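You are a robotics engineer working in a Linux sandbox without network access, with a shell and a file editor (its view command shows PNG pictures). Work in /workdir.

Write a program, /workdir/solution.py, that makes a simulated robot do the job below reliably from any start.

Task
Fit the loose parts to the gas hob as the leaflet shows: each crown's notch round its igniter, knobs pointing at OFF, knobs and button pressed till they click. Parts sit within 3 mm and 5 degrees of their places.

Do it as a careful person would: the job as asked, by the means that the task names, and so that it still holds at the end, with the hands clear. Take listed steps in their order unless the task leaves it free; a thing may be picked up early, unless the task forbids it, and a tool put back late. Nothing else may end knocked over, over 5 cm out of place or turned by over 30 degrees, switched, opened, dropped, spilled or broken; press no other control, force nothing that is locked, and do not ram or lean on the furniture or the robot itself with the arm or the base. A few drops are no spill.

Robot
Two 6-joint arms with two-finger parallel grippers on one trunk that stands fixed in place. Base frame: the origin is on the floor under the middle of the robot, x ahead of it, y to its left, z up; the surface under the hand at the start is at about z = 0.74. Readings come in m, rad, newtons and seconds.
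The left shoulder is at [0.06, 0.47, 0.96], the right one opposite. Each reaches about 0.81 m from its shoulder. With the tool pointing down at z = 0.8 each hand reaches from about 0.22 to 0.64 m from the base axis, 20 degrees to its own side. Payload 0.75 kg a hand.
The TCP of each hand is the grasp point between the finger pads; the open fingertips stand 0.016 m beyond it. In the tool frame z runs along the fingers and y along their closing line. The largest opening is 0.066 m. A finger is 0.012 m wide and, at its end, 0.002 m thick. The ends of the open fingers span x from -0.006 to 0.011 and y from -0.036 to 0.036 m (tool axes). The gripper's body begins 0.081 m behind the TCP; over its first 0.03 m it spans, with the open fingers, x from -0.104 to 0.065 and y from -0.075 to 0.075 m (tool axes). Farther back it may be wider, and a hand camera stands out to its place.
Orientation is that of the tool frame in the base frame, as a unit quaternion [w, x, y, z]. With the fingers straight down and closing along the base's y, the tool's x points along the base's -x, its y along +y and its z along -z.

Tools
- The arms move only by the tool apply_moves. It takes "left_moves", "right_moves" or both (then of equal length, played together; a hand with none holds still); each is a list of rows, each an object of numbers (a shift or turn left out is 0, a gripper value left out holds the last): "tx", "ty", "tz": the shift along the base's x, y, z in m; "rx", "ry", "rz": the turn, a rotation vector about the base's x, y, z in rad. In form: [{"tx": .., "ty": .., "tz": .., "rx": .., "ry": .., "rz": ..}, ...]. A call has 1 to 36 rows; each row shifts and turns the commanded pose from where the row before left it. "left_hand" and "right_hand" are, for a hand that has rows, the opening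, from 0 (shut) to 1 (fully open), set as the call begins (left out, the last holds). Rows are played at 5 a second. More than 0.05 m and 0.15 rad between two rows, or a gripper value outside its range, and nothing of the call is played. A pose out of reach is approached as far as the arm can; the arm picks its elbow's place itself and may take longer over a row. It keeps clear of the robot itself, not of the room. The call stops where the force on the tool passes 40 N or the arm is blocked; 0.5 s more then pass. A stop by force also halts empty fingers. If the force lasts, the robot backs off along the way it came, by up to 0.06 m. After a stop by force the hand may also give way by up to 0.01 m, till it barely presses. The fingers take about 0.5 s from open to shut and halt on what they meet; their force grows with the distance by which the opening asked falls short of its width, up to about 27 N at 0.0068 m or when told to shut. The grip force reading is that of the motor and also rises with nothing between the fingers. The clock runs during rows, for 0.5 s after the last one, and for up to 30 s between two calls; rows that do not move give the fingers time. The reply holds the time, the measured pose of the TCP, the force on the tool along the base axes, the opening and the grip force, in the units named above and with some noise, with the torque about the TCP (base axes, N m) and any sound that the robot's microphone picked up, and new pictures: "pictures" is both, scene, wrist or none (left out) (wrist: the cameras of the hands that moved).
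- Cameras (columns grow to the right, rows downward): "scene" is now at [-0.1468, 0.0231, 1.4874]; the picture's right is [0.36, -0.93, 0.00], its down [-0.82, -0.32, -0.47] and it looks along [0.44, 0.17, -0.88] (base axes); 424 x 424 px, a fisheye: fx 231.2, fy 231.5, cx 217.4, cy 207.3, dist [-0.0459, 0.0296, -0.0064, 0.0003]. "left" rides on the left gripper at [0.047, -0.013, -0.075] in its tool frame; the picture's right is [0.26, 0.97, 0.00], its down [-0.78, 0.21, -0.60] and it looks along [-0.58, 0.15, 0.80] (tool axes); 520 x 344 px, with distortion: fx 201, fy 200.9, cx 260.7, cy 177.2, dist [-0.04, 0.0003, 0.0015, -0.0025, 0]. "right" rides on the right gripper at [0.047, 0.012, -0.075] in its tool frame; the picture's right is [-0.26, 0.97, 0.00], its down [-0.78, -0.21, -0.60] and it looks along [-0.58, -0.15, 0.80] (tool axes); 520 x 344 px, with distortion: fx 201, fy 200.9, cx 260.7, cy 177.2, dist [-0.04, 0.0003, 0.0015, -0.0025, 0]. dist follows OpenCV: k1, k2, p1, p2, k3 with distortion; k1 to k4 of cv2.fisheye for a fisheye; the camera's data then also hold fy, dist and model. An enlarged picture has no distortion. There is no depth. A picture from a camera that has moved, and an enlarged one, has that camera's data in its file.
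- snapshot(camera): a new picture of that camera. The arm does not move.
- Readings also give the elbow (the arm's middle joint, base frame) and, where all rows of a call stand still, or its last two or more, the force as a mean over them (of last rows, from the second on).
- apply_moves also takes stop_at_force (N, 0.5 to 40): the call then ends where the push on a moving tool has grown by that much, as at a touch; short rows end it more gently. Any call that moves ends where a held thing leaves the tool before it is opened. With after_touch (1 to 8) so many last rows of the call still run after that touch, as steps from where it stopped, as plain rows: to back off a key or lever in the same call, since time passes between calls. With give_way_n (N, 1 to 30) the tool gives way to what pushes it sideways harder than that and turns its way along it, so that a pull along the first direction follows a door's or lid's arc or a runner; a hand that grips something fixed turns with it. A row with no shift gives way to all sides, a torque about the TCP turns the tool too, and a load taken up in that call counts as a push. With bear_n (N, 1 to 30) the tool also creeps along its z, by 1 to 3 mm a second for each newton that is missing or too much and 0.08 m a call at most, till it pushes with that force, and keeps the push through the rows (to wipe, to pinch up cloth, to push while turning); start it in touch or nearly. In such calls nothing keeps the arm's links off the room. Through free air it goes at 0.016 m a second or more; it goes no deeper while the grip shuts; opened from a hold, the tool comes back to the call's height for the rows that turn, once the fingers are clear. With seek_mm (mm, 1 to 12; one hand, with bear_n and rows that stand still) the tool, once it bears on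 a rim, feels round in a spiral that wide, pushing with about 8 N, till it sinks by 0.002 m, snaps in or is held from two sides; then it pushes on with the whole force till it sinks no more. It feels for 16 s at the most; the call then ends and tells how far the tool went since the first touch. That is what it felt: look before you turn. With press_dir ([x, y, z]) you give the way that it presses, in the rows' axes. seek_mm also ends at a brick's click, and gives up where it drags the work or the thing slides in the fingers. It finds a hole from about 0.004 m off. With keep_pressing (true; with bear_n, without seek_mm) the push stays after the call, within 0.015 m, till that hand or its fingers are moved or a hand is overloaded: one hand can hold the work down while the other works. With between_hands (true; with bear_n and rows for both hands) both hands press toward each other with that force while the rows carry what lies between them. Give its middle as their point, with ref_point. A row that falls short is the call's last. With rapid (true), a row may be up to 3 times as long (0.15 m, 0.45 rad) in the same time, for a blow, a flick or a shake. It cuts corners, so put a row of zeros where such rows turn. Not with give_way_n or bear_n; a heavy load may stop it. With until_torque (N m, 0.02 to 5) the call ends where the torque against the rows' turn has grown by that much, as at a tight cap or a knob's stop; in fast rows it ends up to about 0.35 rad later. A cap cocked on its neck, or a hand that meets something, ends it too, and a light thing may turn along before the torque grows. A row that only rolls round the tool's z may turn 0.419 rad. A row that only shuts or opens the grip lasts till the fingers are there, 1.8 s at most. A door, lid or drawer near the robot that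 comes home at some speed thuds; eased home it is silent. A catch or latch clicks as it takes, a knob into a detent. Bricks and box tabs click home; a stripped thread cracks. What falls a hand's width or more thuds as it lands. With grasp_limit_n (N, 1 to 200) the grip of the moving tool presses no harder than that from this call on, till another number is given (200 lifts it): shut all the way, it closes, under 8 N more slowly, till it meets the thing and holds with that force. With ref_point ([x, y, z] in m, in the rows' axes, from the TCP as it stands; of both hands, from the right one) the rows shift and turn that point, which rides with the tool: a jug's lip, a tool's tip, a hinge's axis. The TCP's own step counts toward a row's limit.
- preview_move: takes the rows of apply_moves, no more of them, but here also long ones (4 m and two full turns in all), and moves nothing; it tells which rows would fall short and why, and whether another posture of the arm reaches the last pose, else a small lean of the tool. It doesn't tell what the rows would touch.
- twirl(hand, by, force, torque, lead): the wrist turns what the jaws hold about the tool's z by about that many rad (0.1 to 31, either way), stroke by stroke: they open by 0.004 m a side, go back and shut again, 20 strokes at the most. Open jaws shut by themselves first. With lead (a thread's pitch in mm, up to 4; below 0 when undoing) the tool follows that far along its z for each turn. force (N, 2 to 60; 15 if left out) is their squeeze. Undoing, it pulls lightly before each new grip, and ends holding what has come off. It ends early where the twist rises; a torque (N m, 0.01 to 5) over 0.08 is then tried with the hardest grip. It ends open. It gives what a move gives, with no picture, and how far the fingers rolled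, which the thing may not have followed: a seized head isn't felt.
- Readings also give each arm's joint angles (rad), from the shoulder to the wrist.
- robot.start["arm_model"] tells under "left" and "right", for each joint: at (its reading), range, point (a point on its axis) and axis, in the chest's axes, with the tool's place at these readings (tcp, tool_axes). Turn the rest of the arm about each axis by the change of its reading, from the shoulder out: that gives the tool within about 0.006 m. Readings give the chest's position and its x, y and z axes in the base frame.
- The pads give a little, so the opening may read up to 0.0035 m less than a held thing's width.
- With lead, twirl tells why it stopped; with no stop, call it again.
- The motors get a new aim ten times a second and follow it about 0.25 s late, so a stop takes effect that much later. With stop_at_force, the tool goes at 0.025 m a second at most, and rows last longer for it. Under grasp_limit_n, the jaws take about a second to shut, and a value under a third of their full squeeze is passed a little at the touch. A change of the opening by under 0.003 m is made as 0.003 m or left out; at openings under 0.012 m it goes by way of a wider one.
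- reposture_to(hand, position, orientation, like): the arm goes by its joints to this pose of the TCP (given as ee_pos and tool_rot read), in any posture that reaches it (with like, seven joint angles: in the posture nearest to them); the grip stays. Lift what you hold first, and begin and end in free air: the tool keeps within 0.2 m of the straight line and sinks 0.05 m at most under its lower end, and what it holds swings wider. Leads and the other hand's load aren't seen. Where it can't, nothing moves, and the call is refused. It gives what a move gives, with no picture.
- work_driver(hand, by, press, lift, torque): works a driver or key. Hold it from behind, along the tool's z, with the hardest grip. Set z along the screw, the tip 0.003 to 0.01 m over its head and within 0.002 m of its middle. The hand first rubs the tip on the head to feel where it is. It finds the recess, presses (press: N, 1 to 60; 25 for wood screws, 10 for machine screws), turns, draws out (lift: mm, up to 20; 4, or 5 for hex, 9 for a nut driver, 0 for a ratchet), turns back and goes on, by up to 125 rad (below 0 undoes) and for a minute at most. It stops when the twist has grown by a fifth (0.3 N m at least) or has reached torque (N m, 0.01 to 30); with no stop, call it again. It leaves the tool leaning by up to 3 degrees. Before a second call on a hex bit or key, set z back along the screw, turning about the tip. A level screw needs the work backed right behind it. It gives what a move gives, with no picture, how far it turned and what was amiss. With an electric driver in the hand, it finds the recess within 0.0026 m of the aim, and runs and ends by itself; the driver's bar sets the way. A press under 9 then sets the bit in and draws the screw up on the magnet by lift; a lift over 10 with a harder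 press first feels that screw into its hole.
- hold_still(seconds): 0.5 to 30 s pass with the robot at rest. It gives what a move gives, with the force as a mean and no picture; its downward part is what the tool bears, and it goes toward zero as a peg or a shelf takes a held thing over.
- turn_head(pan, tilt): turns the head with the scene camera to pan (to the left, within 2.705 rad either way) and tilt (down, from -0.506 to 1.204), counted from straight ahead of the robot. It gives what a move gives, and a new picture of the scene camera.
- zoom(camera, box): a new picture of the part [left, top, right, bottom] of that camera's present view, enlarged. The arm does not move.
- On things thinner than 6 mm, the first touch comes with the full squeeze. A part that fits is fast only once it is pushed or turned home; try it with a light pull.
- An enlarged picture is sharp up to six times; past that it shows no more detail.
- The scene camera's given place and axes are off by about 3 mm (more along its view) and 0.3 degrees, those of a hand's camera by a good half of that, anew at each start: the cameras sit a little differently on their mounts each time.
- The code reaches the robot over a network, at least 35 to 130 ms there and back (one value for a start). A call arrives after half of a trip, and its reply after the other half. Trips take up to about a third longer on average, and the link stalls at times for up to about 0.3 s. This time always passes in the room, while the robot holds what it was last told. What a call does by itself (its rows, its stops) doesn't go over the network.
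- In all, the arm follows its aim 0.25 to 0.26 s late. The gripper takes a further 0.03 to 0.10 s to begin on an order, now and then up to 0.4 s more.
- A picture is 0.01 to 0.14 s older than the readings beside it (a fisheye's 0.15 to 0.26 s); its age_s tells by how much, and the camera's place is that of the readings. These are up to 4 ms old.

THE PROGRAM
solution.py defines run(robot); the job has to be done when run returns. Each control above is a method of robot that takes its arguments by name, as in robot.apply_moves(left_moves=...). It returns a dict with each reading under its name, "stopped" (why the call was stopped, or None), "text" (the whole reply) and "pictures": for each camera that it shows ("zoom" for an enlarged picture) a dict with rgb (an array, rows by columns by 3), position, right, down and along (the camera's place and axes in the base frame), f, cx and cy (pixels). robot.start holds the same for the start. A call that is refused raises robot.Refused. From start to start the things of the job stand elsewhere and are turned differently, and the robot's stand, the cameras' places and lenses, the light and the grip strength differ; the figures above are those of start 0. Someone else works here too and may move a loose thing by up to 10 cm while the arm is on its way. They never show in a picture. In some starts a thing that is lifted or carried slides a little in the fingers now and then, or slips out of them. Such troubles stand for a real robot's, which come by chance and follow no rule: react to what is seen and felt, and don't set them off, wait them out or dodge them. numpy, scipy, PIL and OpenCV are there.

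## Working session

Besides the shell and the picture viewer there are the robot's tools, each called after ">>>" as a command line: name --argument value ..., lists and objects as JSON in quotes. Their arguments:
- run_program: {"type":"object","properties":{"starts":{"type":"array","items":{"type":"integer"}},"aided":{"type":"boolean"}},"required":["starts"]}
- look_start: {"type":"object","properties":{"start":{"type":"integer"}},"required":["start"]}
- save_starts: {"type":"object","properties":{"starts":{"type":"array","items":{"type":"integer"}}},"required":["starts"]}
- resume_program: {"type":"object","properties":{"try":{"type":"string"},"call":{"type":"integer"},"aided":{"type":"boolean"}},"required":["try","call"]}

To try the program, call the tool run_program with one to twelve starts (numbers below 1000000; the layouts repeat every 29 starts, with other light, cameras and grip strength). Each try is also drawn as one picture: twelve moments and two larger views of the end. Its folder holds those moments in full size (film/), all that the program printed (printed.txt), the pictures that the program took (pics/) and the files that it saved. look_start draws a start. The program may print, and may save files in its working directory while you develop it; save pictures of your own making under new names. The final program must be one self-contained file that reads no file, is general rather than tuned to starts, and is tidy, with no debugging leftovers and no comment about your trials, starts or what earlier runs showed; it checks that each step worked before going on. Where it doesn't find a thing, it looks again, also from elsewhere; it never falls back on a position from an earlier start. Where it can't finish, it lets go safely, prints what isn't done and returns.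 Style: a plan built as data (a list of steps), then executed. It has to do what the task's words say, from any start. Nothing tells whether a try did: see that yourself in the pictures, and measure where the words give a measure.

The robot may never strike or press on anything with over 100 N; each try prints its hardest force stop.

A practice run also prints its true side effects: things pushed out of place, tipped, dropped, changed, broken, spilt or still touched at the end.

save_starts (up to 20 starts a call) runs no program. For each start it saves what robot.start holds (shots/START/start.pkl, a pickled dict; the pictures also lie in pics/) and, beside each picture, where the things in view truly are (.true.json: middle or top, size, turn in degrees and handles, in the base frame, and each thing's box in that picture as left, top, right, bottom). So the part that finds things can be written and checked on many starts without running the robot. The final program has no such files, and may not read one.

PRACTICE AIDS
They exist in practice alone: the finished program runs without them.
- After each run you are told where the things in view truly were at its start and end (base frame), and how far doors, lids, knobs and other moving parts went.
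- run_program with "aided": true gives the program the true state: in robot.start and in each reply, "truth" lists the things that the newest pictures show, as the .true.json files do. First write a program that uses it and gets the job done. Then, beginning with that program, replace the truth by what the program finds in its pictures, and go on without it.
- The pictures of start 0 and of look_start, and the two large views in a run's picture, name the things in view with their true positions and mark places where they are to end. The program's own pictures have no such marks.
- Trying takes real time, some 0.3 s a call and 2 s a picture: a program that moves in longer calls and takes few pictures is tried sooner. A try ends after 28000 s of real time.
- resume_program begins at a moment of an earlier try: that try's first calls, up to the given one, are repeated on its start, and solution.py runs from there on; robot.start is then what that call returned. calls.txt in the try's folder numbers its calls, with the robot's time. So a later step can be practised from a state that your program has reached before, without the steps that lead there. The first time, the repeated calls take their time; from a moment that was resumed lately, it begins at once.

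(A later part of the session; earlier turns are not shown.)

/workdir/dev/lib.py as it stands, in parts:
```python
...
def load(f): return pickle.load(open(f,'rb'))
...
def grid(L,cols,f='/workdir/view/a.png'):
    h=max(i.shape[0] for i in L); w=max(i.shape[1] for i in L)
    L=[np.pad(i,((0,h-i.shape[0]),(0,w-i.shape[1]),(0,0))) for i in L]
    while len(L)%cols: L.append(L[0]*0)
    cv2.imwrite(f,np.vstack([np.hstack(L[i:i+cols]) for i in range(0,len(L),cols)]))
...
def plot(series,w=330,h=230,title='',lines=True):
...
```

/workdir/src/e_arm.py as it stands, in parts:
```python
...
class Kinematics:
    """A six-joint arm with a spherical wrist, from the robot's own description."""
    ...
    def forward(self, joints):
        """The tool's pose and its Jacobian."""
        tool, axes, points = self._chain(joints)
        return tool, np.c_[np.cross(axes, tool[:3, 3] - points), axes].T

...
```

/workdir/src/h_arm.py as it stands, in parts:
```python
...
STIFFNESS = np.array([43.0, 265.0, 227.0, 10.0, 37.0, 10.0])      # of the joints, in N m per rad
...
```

```bash
cd /workdir; python3 - <<'EOF'
exec(open('dev/lib.py').read())
st=load('shots/0/start.pkl'); print({k:v for k,v in st.items() if k.startswith('left')})
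L=[]
for s in (0,7):
    rec=load(f'runs/010_start{s}/rec.pkl'); st=load(f'shots/{s}/start.pkl'); K=Kinematics(st['arm_model']['left'],np.array(st['chest position']))
    qc=np.array([r[0] for r in rec]); q=np.array([r[2] for r in rec]); q2=np.array([r[1] for r in rec]); tau=np.array([-K.forward(r[2])[1].T@np.r_[r[3],r[4]] for r in rec]); sl=qc-q; n=len(rec)//2
    print('solve-read',(q2-q)[:n].std(0),(q2-q)[n:].std(0))
    for j in range(6):
        t=np.arange(len(rec))
        L.append(plot([(t,sl[:,j]*1e3),(t,tau[:,j]/STIFFNESS[j]*1e3)],title=f's{s} j{j}',w=640,h=200)) if j<3 else 0
grid(L,2)
EOF
```

```text
{'left_ee_pos': [0.2704, 0.1024, 1.0781], 'left_tool_rot': [-0.004, 0.002, 1.0, 0.007], 'left_ft_force': [0.1, 0.5, 0.2], 'left_ft_torque': [0.01, 0.06, 0.01], 'left_grip_width': 0.0659, 'left_finger_force': 0.0, 'left_joint angles': [1.051, 0.243, 0.0, 1.192, 0.0, 1.724, 1.047], 'left_elbow': [0.124, 0.357, 1.2371]}
solve-read [0.0008 0.0007 0.001  0.0011 0.0011 0.0014] [0.0006 0.0009 0.0017 0.0016 0.0016 0.0017]
solve-read [0.0008 0.0008 0.0009 0.0011 0.0012 0.0015] [0.0006 0.0008 0.0015 0.0013 0.0015 0.0014]
```

View /workdir/view/a.png

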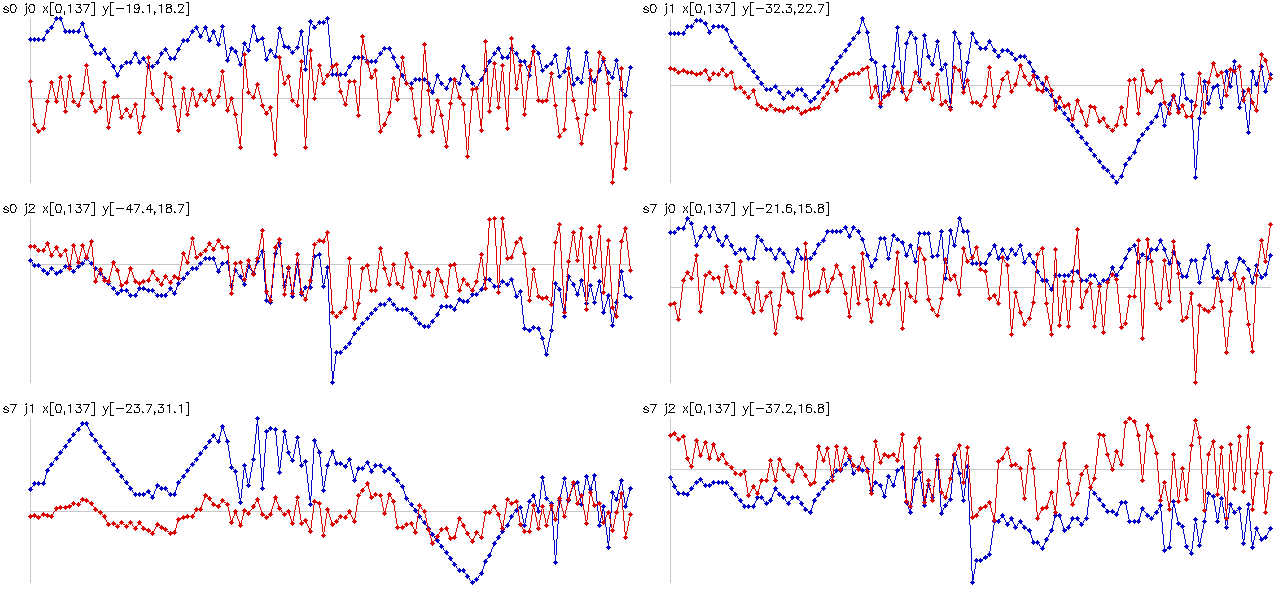

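```bash
cd /workdir && ls && wc -l src/* && cat dev/mk.sh dev/hook.py
```

```text
dev
pics
runs
shots
solution.py
src
src_bak1
start0
tools
view
  130 src/a_head.py
   77 src/b_picture.py
  233 src/c_edges.py
   61 src/d_gripper.py
   54 src/e_arm.py
   67 src/f_hob.py
  219 src/g_parts.py
  266 src/h_arm.py
  200 src/i_room.py
   34 src/j_plan.py
   57 src/k_move.py
  194 src/l_find.py
  288 src/m_job.py
 1880 total
#!/bin/sh
# mk.sh            -> final solution.py ; mk.sh dbg [extra.py] -> with debug hooks
cd /workdir; cat src/[a-z]_*.py | python3 -c "import sys; open('solution.py','w').write(sys.stdin.read().rstrip()+'\n')"
if [ "$1" = dbg ]; then cat dev/hook.py $2 >> solution.py; fi
python3 -c "import ast; ast.parse(open('solution.py').read())"

# ---- debug hooks (never part of the final program)
import pickle, time, functools, traceback
np.set_printoptions(precision=4, suppress=True, linewidth=200)
_log = open('log.txt', 'w'); _st = dict(n=0, calls=0, pic=0, t0=time.time(), job=None, depth=0, truth=[], thob=None)
def LOG(*a): print('%4d' % _st['calls'], ' ' * _st['depth'], *a, file=_log, flush=True)
def md(g): return '[' + ' '.join('%.1f' % v for v in np.asarray(g) * [1e3, 1e3, 1e3, 57.3, 57.3, 57.3][:len(g)]) + ']'
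def _dump(p):
    d = {k: v for k, v in p.__dict__.items() if k not in ('rgb', '_blurred', 'hidden')}; d['hidden'] = np.packbits(p.hidden); return d
def _wrap(owner, name, after=None, before=None):
    f = getattr(owner, name) if not isinstance(owner, dict) else owner.get(name)
    if f is None: return
    def g(*a, **k):
        pre = before(*a, **k) if before else None
        _st['depth'] += 1
        try: r = f(*a, **k)
        except Trouble:
            _st['insettle'] = _st['inpart'] = _st['inspot'] = False; raise
        finally: _st['depth'] -= 1
        if after: after(r, pre, *a, **k)
        return r
    if isinstance(owner, dict): owner[name] = g
    else: setattr(owner, name, g)
def _note_truth(r):
    t = r.get('truth')
    if t is None: return
    if isinstance(t, dict): t = t.get('things', [x for v in t.values() if isinstance(v, list) for x in v])
    _st['truth'] = t
    for x in t:
        if x['name'] == 'gas hob' and _st['thob'] is None: _st['thob'] = np.array(x['centre'])
def _call(r, pre, self, name, **k):
    _st['calls'] += 1
    if r.get('stopped'): LOG('STOPPED', name, r['stopped'])
    for line in r.get('text', '').split('\n'):
        if any(w in line.lower() for w in ('heard', 'short')): LOG('TEXT', line[:220])
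    if name in ('zoom', 'snapshot', 'turn_head'): _note_truth(r)
_wrap(Link, 'call', _call)
_TN = {'small crown': ('small burner crown', -90), 'medium crown': ('medium burner crown', -90), 'small cap': ('small burner cap', 0), 'medium cap': ('medium burner cap', 0), 'pan support': ('pan support', 45), 'knob': ('hob knob', 90), 'spark button': ('spark button cap', 0)}
def _vs(job, part):
    """believed middle (hob frame, z absolute) and its error against the truth"""
    rel = inverse(job.room.hob) @ part.place; mid = carry(rel, part.kind.height / 2 * UP); mid[2] += job.room.hob[2, 3]
    s = 'at %s yaw %.1f tilt %.1f' % (md(mid), heading(rel) / DEG, lean(rel) / DEG)
    name, off = _TN[part.kind.name]
    T = [t for t in _st['truth'] if t['name'] == name]
    if not T or _st['thob'] is None: return s
    P = [np.array(t['centre']) - _st['thob'] * [1, 1, 0] for t in T]; k = np.argmin(norm(np.array(P) - mid)); t = T[k]
    dy = wrap(heading(rel) - (t['yaw'] + off) * DEG, part.kind.period) / DEG if part.kind.period else 0
    return s + ' TRUE %s yaw %.0f tilt %.0f ERR %s %.1f' % (md(P[k]), wrap((t['yaw'] + off) * DEG) / DEG, t['tilt'], md(mid - P[k]), dy)
def _pic(r, pre, self, camera, box=None):
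    r.number = _st['calls']; r.name = camera if box is None else 'zoom'
_wrap(Link, 'picture', _pic)
_fits = open('fits.pkl', 'wb')
def _sname(shape):
    if shape is HOB_SHAPE: return 'hob'
    for k in KINDS:
        if shape is k.shape or shape is k.outline: return k.name
    return 'other'
def _rec(pics, shape, fit, e, c, note=''):
    if not hasattr(pics[0], 'number'): return
    pickle.dump(dict(pics=[_dump(p) for p in pics], shape=_sname(shape), rows=shape.rows if _sname(shape) == 'other' else None, solids=shape.solids, place=fit.place, e=e, c=c, matched=fit.matched, count=fit.count, note=note, call=_st['calls'], truth=_st['truth']), _fits); _fits.flush()
    R = np.kron(np.eye(2), pics[0].camera[:3, :3])
    LOG('fit', pics[0].number, _sname(shape), 'm%.2f n%.0f' % (fit.matched, fit.count), md(R @ gap(e, fit.place)), note)
def _fs(r, pre, pics, shape, e, c, *a, **k):
    if not _st.get('inpart'): _rec(pics, shape, r, e, c)
_wrap(globals(), 'fit_shape', _fs)
_wrap(globals(), 'marked_turn', lambda r, *a: _st.update(mark=r[1]))
def _fp0(*a, **k): _st['inpart'] = True; _st['mark'] = 0
def _fp(r, pre, pic, kind, e, c, *a, **k):
    _st['inpart'] = False
    if not _st.get('inspot') or kind.looks_right(pic, *r): _rec([pic], kind.shape, r[0], e, c, 'mark %.2f' % _st['mark'] + ' spot' * bool(_st.get('inspot')))
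_wrap(globals(), 'fit_part', _fp, _fp0)
_wrap(globals(), 'spot', lambda *a, **k: _st.update(inspot=False), lambda *a, **k: _st.update(inspot=True))
def _mv(r, pre, self, tool, *a, **k):
    LOG('settle' if isinstance(r, bool) else 'line', r if isinstance(r, bool) else '', md(gap(tool, self.tool)), 'F', self.force.round(0), 'n', _st['calls'] - pre) if (isinstance(r, bool) or not _st.get('insettle')) else None
    if isinstance(r, bool): _st['insettle'] = False
def _se0(*a, **k): _st['insettle'] = True; return _st['calls']
_wrap(Arm, 'settle', _mv, _se0); _wrap(Arm, 'line', _mv, lambda *a, **k: _st['calls'])
_wrap(Arm, 'grip', lambda r, pre, self, o, **k: LOG('grip %.1f -> %.1f' % (o * 1e3, self.opening * 1e3), md(gap(pre, self.tool))), lambda self, *a, **k: self.tool)
_wrap(Arm, 'push', lambda r, pre, self, p, f: LOG('push', f, md(gap(pre, self.tool)), self.force.round(0)), lambda self, *a, **k: self.tool)
_wrap(Arm, 'feel_for_hole', lambda r, pre, self: LOG('SEEK', md(gap(pre, self.tool)), self.force.round(0)), lambda self, *a, **k: self.tool)
def _rel(job, p): return md(np.r_[(inverse(job.room.hob) @ p)[:3, 3], turn_of(p[:3, :3])])
_wrap(Job, 'cross', lambda r, pre, self, arm, goal, *a, **k: LOG('cross', arm.name, goal[:3, 3].round(3), 'miss', md(gap(goal, arm.tool))))
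def _leg(self, leg, *a):
    t = leg.part.place @ leg.grasp
    LOG('LEG', leg.arm.name, leg.part.kind.name, 'from', _rel(self, leg.part.place), 'to', _rel(self, leg.goal), 'final' if leg.final else 'relay', 'cost %.1f tilt %.0f' % (leg.cost, np.arccos(-t[2, 2]) / DEG), 'q', leg.arm.joints_for(t)[0].round(2))
_wrap(Job, 'approach', None, _leg)
_wrap(Job, 'do', lambda r, pre, self, step: LOG('END', step.name, step in self.done, '%.0fs' % (time.time() - _st['t0'])), lambda self, step: LOG('STEP', step.name))
def _prep(r, pre, self):
    LOG('HOB', self.room.hob[:3, 3], '%.2f' % (heading(self.room.hob) / DEG), _st['thob'], 'leaflet', _rel(self, self.room.leaflet), [(a.errors[:9].round(3), round(a.mount_matched, 2)) for a in self.arms])
    for p in self.room.parts: LOG('part', p.kind.name, _rel(self, p.place), p.turn_known)
_wrap(Job, 'survey', _prep, lambda self: _note_truth(self.link.robot.start))
def _in0(*a, **k): _st['insettle'] = True
def _steer(r, pre, self, point, target, **k):
    _st['insettle'] = False
    LOG('steer', md(carry(self.tool, point) - target), 'dz %.1f' % (1e3 * (target[2] - pre)), 'F', self.force.round(0))
_wrap(Arm, 'steer', _steer, lambda self, point, *a, **k: (_in0(), carry(self.tool, point)[2])[1])
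_wrap(Job, 'measure', lambda r, pre, self, arm, part, *a, **k: LOG('MEASURE', part.kind.name, r, part.turn_known, _vs(self, part)))
_wrap(Job, 'measure_held', lambda r, pre, self: LOG('HELD', self.held.part.kind.name, 'slid', md(gap(pre, self.held.grip)), _vs(self, self.held.part)), lambda self: self.held.grip)
_wrap(Job, 'insert', lambda r, pre, self, step, goal: LOG('INSERTED', step.name, r, md(gap(goal, self.held.part.place))))
_wrap(Job, 'remedy', lambda r, pre, self, step, part: LOG('CHECK', step.name, 'REMEDY' if r else 'ok', md(np.r_[step.offset(self.room, part)[0], step.offset(self.room, part)[1:]]), _vs(self, part).partition('TRUE')[2]))
for _n in ('twist', 'press_home', 'put_aside', 'find'): _wrap(Job, _n, None, lambda *a, _n=_n, **k: LOG('ACT', _n))
_wrap(Job, 'adopt', lambda r, pre, self, s, **k: LOG('ADOPT', len(s), 'sightings ->', [(p.kind.name, _rel(self, p.place)) for p in self.room.parts if p not in pre] if not k else len(self.room.parts)), lambda self, *a, **k: list(self.room.parts))
_Tr = Trouble.__init__
def _tr(self, *a): _Tr(self, *a); LOG('TROUBLE', *a)
Trouble.__init__ = _tr
_run = run
def run(robot):
    try: _run(robot)
    except Exception: LOG('CRASH', traceback.format_exc()); raise
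    LOG('FINISHED %.0fs' % (time.time() - _st['t0']), 'clock', robot.hold_still(seconds=0.5)['clock'])
```

```bash
cd /workdir && cat src/a_head.py src/h_arm.py src/j_plan.py
```

```text
"""Fits the loose parts of a gas hob in the order of its leaflet.

Every part and the hob itself are known as edge models. The head camera finds
them roughly; the hand cameras fit the models closely, which also tells how
far each hand truly lies from its readings. The job is a list of steps (see
PLAN); each step is done, checked in a picture and repeated if need be.
"""
import itertools
import re
from dataclasses import dataclass, field
from functools import cached_property

import cv2
import numpy as np
from scipy import ndimage
from scipy.spatial.transform import Rotation

MM = 0.001
DEG = np.pi / 180
UP = np.array([0.0, 0.0, 1.0])


class Trouble(Exception):
    """Something didn't go as planned; the step is taken up again from what can be seen."""


# ------------------------------------------------------------------ poses

def turn(vector):
    return Rotation.from_rotvec(vector).as_matrix()


def turn_of(matrix):
    return Rotation.from_matrix(matrix).as_rotvec()


def about_x(angle):
    return turn([angle, 0, 0])


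def about_y(angle):
    return turn([0, angle, 0])


def about_z(angle):
    return turn([0, 0, angle])


def mm(*values):
    return np.array(values, float) * MM


def pose(position=(0, 0, 0), rotation=np.eye(3)):
    matrix = np.eye(4)
    matrix[:3, :3] = rotation
    matrix[:3, 3] = position
    return matrix


def inverse(a):
    return pose(-a[:3, :3].T @ a[:3, 3], a[:3, :3].T)


def carry(a, points):
    """The points, given in the frame a, in the frame that a is given in."""
    return np.asarray(points) @ a[:3, :3].T + a[:3, 3]


def shifted(a, shift):
    return pose(a[:3, 3] + shift, a[:3, :3])


def turned(a, angle):
    """The pose a, turned about its own z."""
    return a @ pose(rotation=about_z(angle))


def nudged(a, twist):
    """The pose a, shifted and turned about its own origin in the outer axes."""
    return pose(a[:3, 3] + twist[:3], turn(twist[3:]) @ a[:3, :3])


def gap(a, b):
    """The twist with which nudged() takes a to b."""
    return np.r_[b[:3, 3] - a[:3, 3], turn_of(b[:3, :3] @ a[:3, :3].T)]


def wrap(angle, period=2 * np.pi):
    return (angle + period / 2) % period - period / 2


def heading(a):
    return np.arctan2(a[1, 0] - a[0, 1], a[0, 0] + a[1, 1])


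def upright(a, height):
    return pose([*a[:2, 3], height], about_z(heading(a)))


def lean(a):
    return np.arccos(np.clip(a[2, 2], -1, 1))


def norm(vector):
    return np.linalg.norm(vector, axis=-1)


def unit(vector):
    return vector / (norm(vector)[..., None] + 1e-12)


def both_axes(rotation):
    """Takes twists from the axes of a frame to those that its rotation is given in."""
    return np.kron(np.eye(2), rotation)


def lever(arm):
    """Takes a twist about one point to the same motion about a point that far from it."""
    matrix = np.eye(6)
    matrix[:3, 3:] = np.cross(np.eye(3), arm).T
    return matrix


def spread(shift, tilt, yaw=None, rise=None):
    """A covariance of twists from the sizes of its parts."""
    sizes = [shift, shift, shift if rise is None else rise,
             tilt, tilt, tilt if yaw is None else yaw]
    return np.diag(np.square(sizes))


# ------------------------------------------------------------------- arms

ROW_KEYS = ("tx", "ty", "tz", "rx", "ry", "rz")
# What the readings may miss: each joint's zero, the arm's place, and a rest that changes with posture.
LASTING_ERRORS = np.r_[np.array([1.2, 0.5, 0.7, 3.5, 3.0, 3.5]) * DEG, mm(10, 10, 10)]
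PASSING_ERRORS = np.r_[mm(0.7, 0.7, 0.7), np.full(3, 0.3 * DEG)]
STIFFNESS = np.array([43.0, 265.0, 227.0, 10.0, 37.0, 10.0])      # of the joints, in N m per rad


class Link:
    """The robot, with its newest readings and the sounds that have not been attended to."""

    def __init__(self, robot):
        self.robot = robot
        self.readings = robot.start
        self.sounds = []

    def call(self, name, **arguments):
        try:
            reply = getattr(self.robot, name)(**arguments)
        except self.robot.Refused as refusal:
            raise Trouble(f"{name} was refused: {refusal}") from refusal
        if "left_ee_pos" in reply:
            self.readings = reply
        self.sounds += re.findall("snap|pop", str(reply.get("heard")))
        return reply

    def picture(self, camera, box=None):
        if box is None:
            return Picture(self.call("snapshot", camera=camera)["pictures"][camera])
        return Picture(self.call("zoom", camera=camera, box=box)["pictures"]["zoom"])


class Arm:
    """An arm that is moved by true poses; its camera teaches it the errors of its readings."""

    def __init__(self, link, name):
        self.link, self.name = link, name
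        start = link.robot.start
        self.kinematics = Kinematics(start["arm_model"][name], np.array(start["chest position"]))
        self.errors = np.zeros(15)
        self.covariance = np.diag(np.square(np.r_[LASTING_ERRORS, PASSING_ERRORS]))
        self.slack = np.zeros(6)
        self.seen_from = self.reading
        self.lens = Picture(start["pictures"][name])
        self.told_mount = inverse(self.reading) @ self.lens.camera
        self.mount, self.mount_matched = self.told_mount, 0.5
        self.fit_mount(self.lens)

    @property
    def reading(self):
        w, x, y, z = self.link.readings[f"{self.name}_tool_rot"]
        return pose(self.link.readings[f"{self.name}_ee_pos"], Rotation.from_quat([x, y, z, w]).as_matrix())

    @property
    def joints(self):
        return self.kinematics.solve(self.reading)[0]

    @property
    def opening(self):
        return self.link.readings[f"{self.name}_grip_width"]

    @property
    def force(self):
        return np.array(self.link.readings[f"{self.name}_ft_force"])

    @property
    def tool(self):
        return self._true(self.reading, self.errors)[0]

    def _true(self, reading, errors):
        """The true pose that goes with a reading, and how it depends on the errors."""
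        tool, jacobian = self.kinematics.forward(self.kinematics.solve(reading)[0] + errors[:6])
        return nudged(shifted(tool, errors[6:9]), errors[9:]), np.c_[jacobian, np.eye(6)[:, :3], np.eye(6)]

    def joints_for(self, tools):
        """The joint readings at these true poses, and the reach that is left there."""
        tools = np.array(tools)
        tools[..., :3, 3] -= self.errors[6:9] + self.errors[9:12]
        tools[..., :3, :3] = turn(-self.errors[12:]) @ tools[..., :3, :3]
        joints, reach = self.kinematics.solve(tools)
        return joints - self.errors[:6], reach

    # Seeing

    def fit_mount(self, picture):
        """Finds where the camera sits on the hand by how the fingers show in its picture."""
        fit = fit_shape([picture], finger_shape(self.opening), inverse(self.told_mount),
                        spread(2.5 * MM, 0.25 * DEG), keep=12)
        if fit.matched > self.mount_matched:
            self.mount, self.mount_matched = inverse(fit.place), fit.matched

    def look(self, points=None):
        """A picture, enlarged on the points if there are any, whose camera stands where it is believed to be."""
        self.lens.camera = self.tool @ self.mount
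        picture = self.link.picture(self.name, None if points is None else self.lens.frame(points, 6))
        picture.reading = picture.camera @ inverse(self.told_mount)
        moved = gap(self.seen_from, picture.reading)
        kept = np.r_[np.ones(9), np.full(6, np.exp(-0.02 - norm(moved[:3]) / 0.2 - norm(moved[3:])))]
        self.errors *= kept
        self.covariance *= np.outer(kept, kept)
        self.covariance[9:, 9:] += np.diag((1 - kept[9:] ** 2) * PASSING_ERRORS ** 2)
        self.seen_from = picture.reading
        picture.camera = self._true(picture.reading, self.errors)[0] @ self.mount
        picture.cover(finger_blocks(self.opening), inverse(self.mount))
        return picture

    def _view(self, reading, errors, place):
        """A place of the room in the camera's frame, and how that depends on the errors."""
        tool, jacobian = self._true(reading, errors)
        camera = tool @ self.mount
        axes = both_axes(camera[:3, :3].T)
        return inverse(camera) @ place, -axes @ lever(place[:3, 3] - tool[:3, 3]) @ jacobian, axes

    def expect(self, picture, place, doubt):
        """Where a thing should stand in the camera's frame, and the covariance of that."""
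        expected, jacobian, axes = self._view(picture.reading, self.errors, place)
        return expected, jacobian @ self.covariance @ jacobian.T + axes @ doubt @ axes.T

    def learn(self, pictures, place, doubt, fit):
        """Corrects the errors by a fit that began from expect(); gives the thing's place in the room."""
        reading, errors = pictures[0].reading, self.errors
        for _ in range(3):
            expected, jacobian, axes = self._view(reading, errors, place)
            total = jacobian @ self.covariance @ jacobian.T + axes @ doubt @ axes.T
            gain = self.covariance @ jacobian.T @ np.linalg.inv(total)
            errors = self.errors + gain @ (gap(expected, fit.place) + jacobian @ (errors - self.errors))
        self.errors = errors
        self.covariance = self.covariance - gain @ (total - fit.covariance) @ gain.T
        camera = self._true(reading, errors)[0] @ self.mount
        for picture in pictures:
            picture.camera = camera
        return camera @ fit.place

    # Moving

    def _play(self, path, rest=0, opening=None, **options):
        """Plays a path of poses as read, which begins at the present one."""
        rows = []
        for start, end in zip(path, path[1:]):
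            twist = gap(start, end)
            count = int(max(norm(twist[:3]) / 0.04, norm(twist[3:]) / 0.14)) + 1
            rows += [dict(zip(ROW_KEYS, map(float, twist / count)))] * count
        rows += [{"tx": 0.0}] * rest
        if opening is not None:
            options[f"{self.name}_hand"] = float(np.clip(opening / WIDEST, 0, 1))
        for first in range(0, len(rows), 36):
            reply = self.link.call("apply_moves", **{f"{self.name}_moves": rows[first:first + 36]}, **options)
            if reply["stopped"]:
                self.slack = np.zeros(6)
                if "left the tool" in reply["stopped"]:
                    raise Trouble("the part slipped out of the fingers")
                break
        return reply

    def _band(self):
        """How far each joint's command can change before friction lets the joint follow."""
        wrist = carry(self.reading, [0, 0, -self.kinematics.hand]) - self.kinematics.shoulder
        return np.array([0.003, 0.026 * norm(wrist[:2]), 0.004, 0.001, 0.001, 0.001])

    def follow(self, tools, touching=False, **options):
        """Moves through these true poses, taking up the slack of the joints' friction.

        After a move that ends in touch, the next one begins by easing the push.
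        """
        before, band = self.joints, self._band()
        goals = self.joints_for(tools)[0]
        slack, last, aims = np.clip(self.slack, -band, band), before, [before + self.slack]
        for k, goal in enumerate(goals):
            slack = np.where(np.abs(goal - last) > 0.0015, np.sign(goal - last) * band, slack)
            aims += [last + slack] * (k == 0) + [goal + slack]
            last = goal
        reply = self._play([self.kinematics.forward(aim)[0] for aim in aims], **options)
        moved = self.joints - before
        self.slack = slack + last - self.joints
        if not touching:
            self.slack = np.where((np.abs(moved) > 0.0025) & (len(goals) == 1),
                                  np.sign(moved) * band, np.clip(self.slack, -band, band))
        if reply["stopped"]:
            self.slack = np.zeros(6)
        return reply

    def line(self, tool, step=0.03, **options):
        """Moves straight to a true pose."""
        start = self.tool
        twist = gap(start, tool)
        count = int(max(norm(twist[:3]) / step, norm(twist[3:]) / 0.12)) + 1
        return self.follow([nudged(start, twist * (k + 1) / count) for k in range(count)], **options)

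    def settle(self, tool, aside=0.7 * MM, upright=1.5 * MM, tries=6):
        """Repeats a move till the hand is there; tells whether it is."""
        for attempt in range(tries + 1):
            miss = gap(self.tool, tool)
            if norm(miss[:2]) < aside and abs(miss[2]) < upright and norm(miss[3:]) < 10 * aside:
                return True
            if attempt < tries:
                self.line(tool)
        return False

    def steer(self, point, target, **options):
        """Brings a point of the tool to a near target: up or down by the arm, aside by the wrist, which sticks less."""
        tool = self.tool
        wrist = carry(tool, [0, 0, -self.kinematics.hand])
        swing = turn(np.cross(UP, target - carry(tool, point)) / (carry(tool, point) - wrist)[2])
        tool = pose(wrist - swing @ wrist, swing) @ tool
        return self.line(shifted(tool, target - carry(tool, point)), step=6 * MM, **options)

    def trim(self, point, target, aside, tries=4):
        """Steers a point of the tool till it is right above or below the target."""
        for _ in range(tries):
            present = carry(self.tool, point)
            if norm((target - present)[:2]) < aside:
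                return
            self.steer(point, np.r_[target[:2], present[2]])

    def lower(self, point, target):
        """Takes a point of the tool down to a target by short steps, till it sticks; gives the height that is left."""
        left = carry(self.tool, point)[2] - target[2]
        for _ in range(10):
            before = left
            self.steer(point, target + max(before - 4 * MM, -2 * MM) * UP, touching=True)
            left = carry(self.tool, point)[2] - target[2]
            if left < 1 * MM or before - left < 0.7 * MM:
                break
        return left

    def feel_for_hole(self):
        self._play([self.reading], rest=3, bear_n=8, seek_mm=3, press_dir=[0, 0, -1])
        self._play([self.reading], rest=10, bear_n=1, press_dir=[0, 0, -1])
        self.slack = np.zeros(6)

    def push(self, point, force):
        """Presses a point of the tool straight down with about this force; the next move eases it again."""
        before = self.joints
        tool, jacobian = self.kinematics.forward(before)
        wound = -force * (lever(tool[:3, :3] @ point) @ jacobian)[2] / STIFFNESS
        wound += np.sign(wound) * np.minimum(self._band(), np.abs(wound))
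        aims = np.linspace(before + self.slack, before + wound, 6)
        reply = self._play([self.kinematics.forward(aim)[0] for aim in aims], rest=2)
        self.slack = np.zeros(6) if reply["stopped"] else before + wound - self.joints
        return reply

    def arc(self, start, end):
        """True poses from start to end, with the wrist swinging round the shoulder."""
        ends = []
        for tool in (start, end):
            wrist = carry(tool, [0, 0, -self.kinematics.hand]) - self.kinematics.shoulder
            waist, yaw = np.arctan2(wrist[1], wrist[0]), heading(tool[:3, :3] @ DOWN)
            swing = turn_of(about_z(-yaw) @ tool[:3, :3] @ DOWN)
            ends.append(np.r_[norm(wrist[:2]), waist, tool[2, 3], wrap(yaw - waist), swing])
        change = ends[1] - ends[0]
        travel = norm(change[:3] * [1, max(ends[0][0], ends[1][0]), 1]) + 0.2 * norm(change[4:])
        count = int(max(travel / 0.032, (abs(change[1] + change[3]) + norm(change[4:])) / 0.12)) + 1
        tools = []
        for share in np.linspace(0, 1, count + 1)[1:]:
            radius, waist, height, yaw, *swing = ends[0] + share * change
            rotation = about_z(waist + yaw) @ turn(swing) @ DOWN
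            position = (self.kinematics.shoulder + about_z(waist)[:, 0] * radius
                        + rotation[:, 2] * self.kinematics.hand)
            tools.append(pose([*position[:2], height], rotation))
        return np.array(tools)

    def grip(self, opening):
        return self._play([self.reading], rest=3, opening=opening)


# --------------------------------------------------------------- the plan

@dataclass(frozen=True, eq=False)
class Step:
    name: str
    kind: Kind
    seat: np.ndarray          # in the hob's frame
    depth: float              # how far above its seat the part begins to go in
    entry: float              # from how far above it the part goes straight down
    after: str = None         # the step whose part this one covers

    def offset(self, room, part):
        """A part's shift from the seat, its tilt and its turn."""
        place = inverse(room.hob @ self.seat) @ part.place
        return place[:3, 3], lean(place), wrap(heading(place), self.kind.period) if self.kind.period else 0.0

    def is_near(self, room, part):
        return norm(self.offset(room, part)[0]) < 15 * MM


# The igniters stand toward the front of their burners; the OFF marks lie behind the spindles.
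PLAN = [
    *(Step(f"{b.name} crown", CROWNS[b.size], pose(b.centre + mm(0, 0, 2.3), about_z(np.pi)), *mm(5, 21))
      for b in BURNERS),
    *(Step(f"{b.name} cap", CAPS[b.size], pose(b.centre + mm(0, 0, 19)), *mm(5.5, 14), f"{b.name} crown")
      for b in BURNERS),
    *(Step(f"{b.name} pan support", SUPPORT, pose(b.centre + mm(0, 0, 1.8), about_z(np.pi / 4)), *mm(3.5, 25),
           f"{b.name} cap") for b in BURNERS),
    *(Step(f"{name} knob", KNOB, pose(centre + mm(0, 0, 3.6)), *mm(12, 21)) for name, centre in SPINDLES.items()),
    Step("spark button", BUTTON, pose(SPARK_STEM + mm(0, 0, 4)), *mm(9, 18)),
]
KINDS = list(dict.fromkeys(step.kind for step in PLAN))
```

```bash
cd /workdir && cat src/k_move.py
```

```text
# ---------------------------------------------------------- getting about

@dataclass
class Hold:
    arm: Arm
    part: Part
    grip: np.ndarray          # the part's place in the tool's frame


class Mover:
    """Moves one arm at a time over the table, while the other one waits high up."""

    def __init__(self, robot):
        self.link = Link(robot)
        self.arms = [Arm(self.link, name) for name in ("left", "right")]
        self.out = list(self.arms)
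        self.room = None
        self.held = None

    def cross(self, arm, goal, opening=None):
        """Moves to a pose, as low over everything on the way as is safe; after a stop, higher."""
        points, part = hand_points(max(arm.opening, opening or 0))[0], None
        if self.held:
            part = self.held.part
            points = np.vstack([points, carry(self.held.grip, np.vstack(part.kind.blocks))])
        for extra in mm(6, 25, 45):
            tools = np.array([arm.tool, *arm.arc(arm.tool, goal)])
            if self.room:
                lift = Terrain(self.room, without=part).depths(tools, points, 3).max(axis=-1)
                needed = ndimage.maximum_filter1d(tools[:, 2, 3] + np.minimum(lift + extra, 0.1), 3)
                ridge = np.minimum(np.maximum.accumulate(needed), np.maximum.accumulate(needed[::-1])[::-1])
                tools[:, 2, 3] = np.maximum(tools[:, 2, 3], ridge)
            stopped = arm.follow([*tools, goal], opening=opening)["stopped"]
            if not stopped:
                return
        raise Trouble(f"the {arm.name} arm was {stopped}")

    def park(self, but=None):
        for arm in [arm for arm in self.out if arm is not but]:
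            self.cross(arm, pose([0.27, arm.kinematics.shoulder[1], 1.08], DOWN))
            self.out.remove(arm)

    def travel(self, arm, goal, opening=None):
        self.park(but=arm)
        self.out = [arm]
        self.cross(arm, goal, opening)

    def views(self, point, distance, count, slant=0.0):
        """Brings a hand's camera to one good place after another for seeing a point, and yields its arm."""
        terrain = Terrain(self.room)
        views = [(cost + 0.3 * (arm not in self.out), arm, tool)
                 for arm in self.arms for cost, tool in viewpoints(arm, terrain, point, distance, slant)]
        for _, arm, tool in sorted(views, key=lambda view: view[0])[:count]:
            self.travel(arm, tool, WIDEST)
            yield arm
```

```bash
cd /workdir && cat src/m_job.py
```

```text
# ---------------------------------------------------------------- the job

# How a part may have slid and swivelled in the fingers, in the tool's axes.
IN_HAND = np.diag(np.square(np.r_[mm(3, 0.7, 3), np.array([2, 15, 3]) * DEG]))
# What passes as seated: well within the 3 mm and 5 degrees that are allowed.
ASIDE, ABOVE, ASKEW = 2.3 * MM, 2.5 * MM, 3 * DEG
TRIES = 20


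class Job(Finder):
    """Handles the parts."""

    def __init__(self, robot):
        super().__init__(robot)
        self.done = set()
        self.troubles = {}        # the last trouble of each step
        self.heard = {}           # the sounds of each step
        self.misses = []          # arms and tool poses with which a part wasn't got

    @property
    def clicked(self):
        return self.link.sounds[-1:] == ["snap"]

    # Taking and leaving

    def approach(self, leg):
        """Brings the open fingers right above a part, measuring it on the way; gives the height left to its hold."""
        arm, part, planned = leg.arm, leg.part, leg.part.place
        clear = (part.kind.height - part.kind.hold + 16 * MM) * UP
        self.travel(arm, shifted(planned @ leg.grasp @ pose([0, 0, -0.05]), mm(0, 0, 15)), part.kind.approach)
        for keep, above in ((3, 6 * MM), (1, 0)):
            if not self.measure(arm, part, keep):
                self.lose(part)
            change = gap(planned, part.place)
            if norm(change[:3]) > 15 * MM or norm(change[3:]) > 12 * DEG:
                raise Trouble(f"the {part.kind.name} lies otherwise than planned for")
            arm.settle(shifted(part.place @ leg.grasp, clear + above * UP), 2 * MM, 3.5 * MM)
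        return clear

    def take(self, leg):
        arm, part, kind = leg.arm, leg.part, leg.part.kind
        clear = self.approach(leg)
        tool = part.place @ leg.grasp
        hold = carry(tool, PAD)
        arm.steer(PAD, hold + clear - mm(0, 0, 5))
        arm.trim(PAD, hold, 0.6 * MM)
        for _ in range(3):
            arm.steer(PAD, hold)
            miss = hold - carry(arm.tool, PAD)
            if norm(miss[:2]) < 1.2 * MM and abs(miss[2]) < 1.3 * MM:
                break
        arm.grip(0)
        if abs(arm.opening + 1.8 * MM - kind.width) > 2.5 * MM:
            self.misses.append((arm, tool))
            self.let_go(arm, kind.approach)
            raise Trouble(f"the fingers missed the {kind.name}")
        self.held = Hold(arm, part, inverse(arm.tool) @ part.place)

    def let_go(self, arm, opening):
        arm.line(arm.tool)
        arm.grip(opening)
        self.held = None
        arm.line(shifted(arm.tool, mm(0, 0, 30)))

    def measure_held(self):
        """Finds how the part lies in the fingers, and where they are over the hob."""
        arm, part, grip = self.held.arm, self.held.part, self.held.grip
        part.place = arm.tool @ grip
        close = arm.look(part.surroundings)
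        axes = both_axes(arm.mount[:3, :3].T) @ lever(grip[:3, 3] - PAD)
        fit, _ = fit_part(close, part.kind, inverse(arm.mount) @ grip, axes @ IN_HAND @ axes.T, 8, part.turn_known)
        if fit.matched < TRACKED:
            raise Trouble(f"the {part.kind.name} doesn't lie in the fingers as it should")
        self.held.grip = arm.mount @ fit.place
        self.place_by_hob(arm, part, close, fit)

    def over(self, goal, height):
        """The tool's pose that holds the part this high over a place."""
        return shifted(goal @ inverse(self.held.grip), height * UP)

    def line_up(self, leg, height):
        """Brings the part in hand right over its goal, making up for how it lies in the fingers."""
        arm, terrain = leg.arm, Terrain(self.room, without=leg.part)
        for _ in range(4):
            self.measure_held()
            if hand_costs(arm, self.over(leg.goal, 0)[None], terrain, leg.part.kind.release) > max(7, leg.cost + 2):
                raise Trouble(f"the {leg.part.kind.name} has slid too far in the fingers")
            miss = gap(arm.tool, self.over(leg.goal, height))
            arm.settle(self.over(leg.goal, height), 1.5 * MM, 2.5 * MM)
            if not leg.final or (norm(miss[:3]) < 5 * MM and norm(miss[3:]) < 2 * DEG):
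                return

    def set_down(self, goal):
        """Lowers the part in hand on a free spot that it hangs over."""
        arm, part = self.held.arm, self.held.part
        arm.lower(self.held.grip[:3, 3], goal[:3, 3])
        part.place = upright(goal, self.room.floor(goal[:3, 3]))
        self.let_go(arm, part.kind.release)

    def put_aside(self):
        """Leaves the part in hand on a free spot nearby, with the hand turned as it is."""
        arm, part = self.held.arm, self.held.part
        place, terrain = arm.tool @ self.held.grip, Terrain(self.room, without=part)
        goals = free_spots(self.room, part.kind, terrain, [place[:3, 3]])[:150]
        goals[:, :3, :3] = place[:3, :3]
        goals[:, 2, 3] += part.kind.radius * np.sin(lean(place))
        costs = hand_costs(arm, goals @ inverse(self.held.grip), terrain, part.kind.release)
        goal = goals[np.argmin(costs + 5 * norm(goals[:, :3, 3] - place[:3, 3]))]
        self.travel(arm, self.over(goal, 35 * MM))
        arm.settle(self.over(goal, 12 * MM), 2 * MM, 3 * MM)
        part.turn_known = not part.kind.period
        self.set_down(goal)

    # Fitting

    def insert(self, step, goal):
        """Lowers the part in hand into its seat; tells whether a picture shows that it has gone in."""
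        arm, foot, seat = self.held.arm, self.held.grip[:3, 3], goal[:3, 3]
        arm.steer(foot, seat + (step.depth + 3 * MM) * UP)
        arm.trim(foot, seat, 0.3 * MM)
        if arm.lower(foot, seat) > step.depth - 1.5 * MM:
            arm.feel_for_hole()
        self.measure_held()
        miss = self.held.part.place[:3, 3] - seat
        return miss[2] < step.depth - 1.2 * MM and norm(miss[:2]) < 3.5 * MM

    def click(self, arm, point):
        """Presses down harder and harder till the part snaps home."""
        for force in range(8, 45, 6):
            if self.clicked or arm.push(point, force)["stopped"]:
                return

    def bring(self, step, part, direct=True):
        """Takes a part to its seat, or a leg nearer to it."""
        for cover in self.covers(step):
            self.done.discard(cover.step)
            return self.bring(cover.step, cover, direct=False)
        if not part.turn_known and not self.examine(part):
            self.lose(part)
        leg = choose_leg(self.arms, self.room, part, self.room.hob @ step.seat, self.misses, direct and part.turn_known)
        if leg.cost > HIGHEST_COST:
            raise Trouble(f"no hand can get at the {part.kind.name}")
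        arm, entry = leg.arm, step.entry if leg.final else 12 * MM
        self.take(leg)
        arm.line(shifted(arm.tool, mm(0, 0, 25)))
        self.travel(arm, self.over(leg.goal, entry + 25 * MM))
        for _ in range(3):
            self.line_up(leg, entry)
            if not leg.final:
                return self.set_down(leg.goal)
            if self.insert(step, leg.goal):
                break
            arm.line(shifted(arm.tool, entry * UP))
        else:
            raise Trouble(f"the {part.kind.name} doesn't go into its seat")
        if part.kind.clicks:
            self.click(arm, self.held.grip[:3, 3])
        self.let_go(arm, part.kind.release)

    def twist(self, step, part):
        """Turns a seated part toward its right heading."""
        def goal():
            return turned(part.place, -np.clip(step.offset(self.room, part)[2], -45 * DEG, 45 * DEG))

        leg = choose_grasp(self.arms, self.room, part, [part.place, goal()], part.kind.approach)
        if leg.cost > HIGHEST_COST:
            return self.bring(step, part)
        self.take(leg)
        self.measure_held()
        leg.arm.settle(self.over(goal(), 0), MM, 2 * MM, tries=3)
        part.place = leg.arm.tool @ self.held.grip
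        self.let_go(leg.arm, part.kind.release)

    def press_home(self, step, part):
        """Presses on the top of a seated part with the shut fingers."""
        leg = choose_grasp(self.arms, self.room, part, [part.place], part.kind.approach)
        if leg.cost > HIGHEST_COST:
            raise Trouble(f"no hand can get at the {step.name}")
        self.approach(leg)
        leg.arm.grip(0)
        leg.arm.trim(TIP, part.top, MM)
        leg.arm.lower(TIP, part.top)
        self.click(leg.arm, TIP)
        leg.arm.line(shifted(leg.arm.tool, mm(0, 0, 35)))

    # Steps

    def covers(self, step):
        """The parts that have been put over a step's own."""
        return [part for part in self.room.parts
                if part.step and part.step.after == step.name and part.step.is_near(self.room, part)]

    def remedy(self, step, part):
        """What has to be done about a part that has been measured at its seat; None if it is right."""
        shift, tilt, yaw = step.offset(self.room, part)
        ease = 2 if part.kind.clicks else 1       # a stem leaves no play, and the click tells the height
        if norm(shift[:2]) > ease * ASIDE or abs(shift[2]) > ease * ABOVE or tilt > ease * ASKEW:
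            return self.bring
        if abs(yaw) > ASKEW:
            return self.twist
        return self.press_home if part.kind.clicks and not self.clicked else None

    def inspect(self, step, part):
        """The remedy for a part at its seat; what looks amiss is looked at from a second side."""
        remedies = []
        for _ in itertools.islice(self.sights(part, slant=0.35), 2):
            remedies.append(self.remedy(step, part))
            if not remedies[-1]:
                break
        if not remedies:
            self.lose(part)
        return remedies[-1]

    def part_for(self, step):
        """The step's own part, else the free one that is easiest to fit; None if there is none."""
        def effort(part):
            if part.step or step.is_near(self.room, part):
                return 0
            return 1 + choose_leg(self.arms, self.room, part, self.room.hob @ step.seat).cost

        own = [part for part in self.room.parts if part.step is step]
        free = [part for part in self.room.parts if part.kind is step.kind and not part.step]
        part = min(own or free, key=effort, default=None)
        if part:
            part.step = step
        return part

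    def recover(self):
        """Frees the hand after a trouble, and looks for a part that has been lost."""
        if self.held:
            arm, part = self.held.arm, self.held.part
            arm.grip(0)
            part.place = arm.tool @ self.held.grip
            if arm.opening < 0.5 * part.kind.width:
                self.held = None
                self.lose(part)
            self.put_aside()
        if self.lost_at is not None:
            self.find(len(self.room.parts) + 1)

    def do(self, step):
        """Works at a step till a picture shows that it is done, or it has been tried often enough."""
        self.link.sounds = self.heard.setdefault(step, [])
        self.done.discard(step)
        for _ in range(TRIES):
            try:
                self.recover()
                part = self.part_for(step)
                if not part:
                    self.troubles[step] = f"no {step.kind.name} was found"
                    return
                action = self.inspect(step, part) if step.is_near(self.room, part) else self.bring
                if not action:
                    self.done.add(step)
                    return
                action(step, part)
            except Trouble as trouble:
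                self.troubles[step] = str(trouble)

    def is_due(self, step):
        """Whether a step can be done or checked now: what it builds on is there, and its part still shows."""
        hidden = any(cover.kind is not SUPPORT for cover in self.covers(step))
        return not hidden and step.after in (None, *(done.name for done in self.done))

    def withdraw(self):
        """Puts down what is still in hand and takes both hands out of the way."""
        for _ in range(3):
            try:
                if self.held:
                    self.recover()
                return self.park()
            except Trouble as trouble:
                print(f"While withdrawing: {trouble}")


def run(robot):
    job = Job(robot)
    try:
        job.survey()
        for step in PLAN + PLAN:      # the second round checks that all still holds
            if job.is_due(step):
                job.do(step)
    except Trouble as trouble:
        print(f"Stopped: {trouble}")
    job.withdraw()
    for step in PLAN:
        if step not in job.done:
            print(f"Not done: {step.name} ({job.troubles.get(step, 'not seen to be right')})")
```

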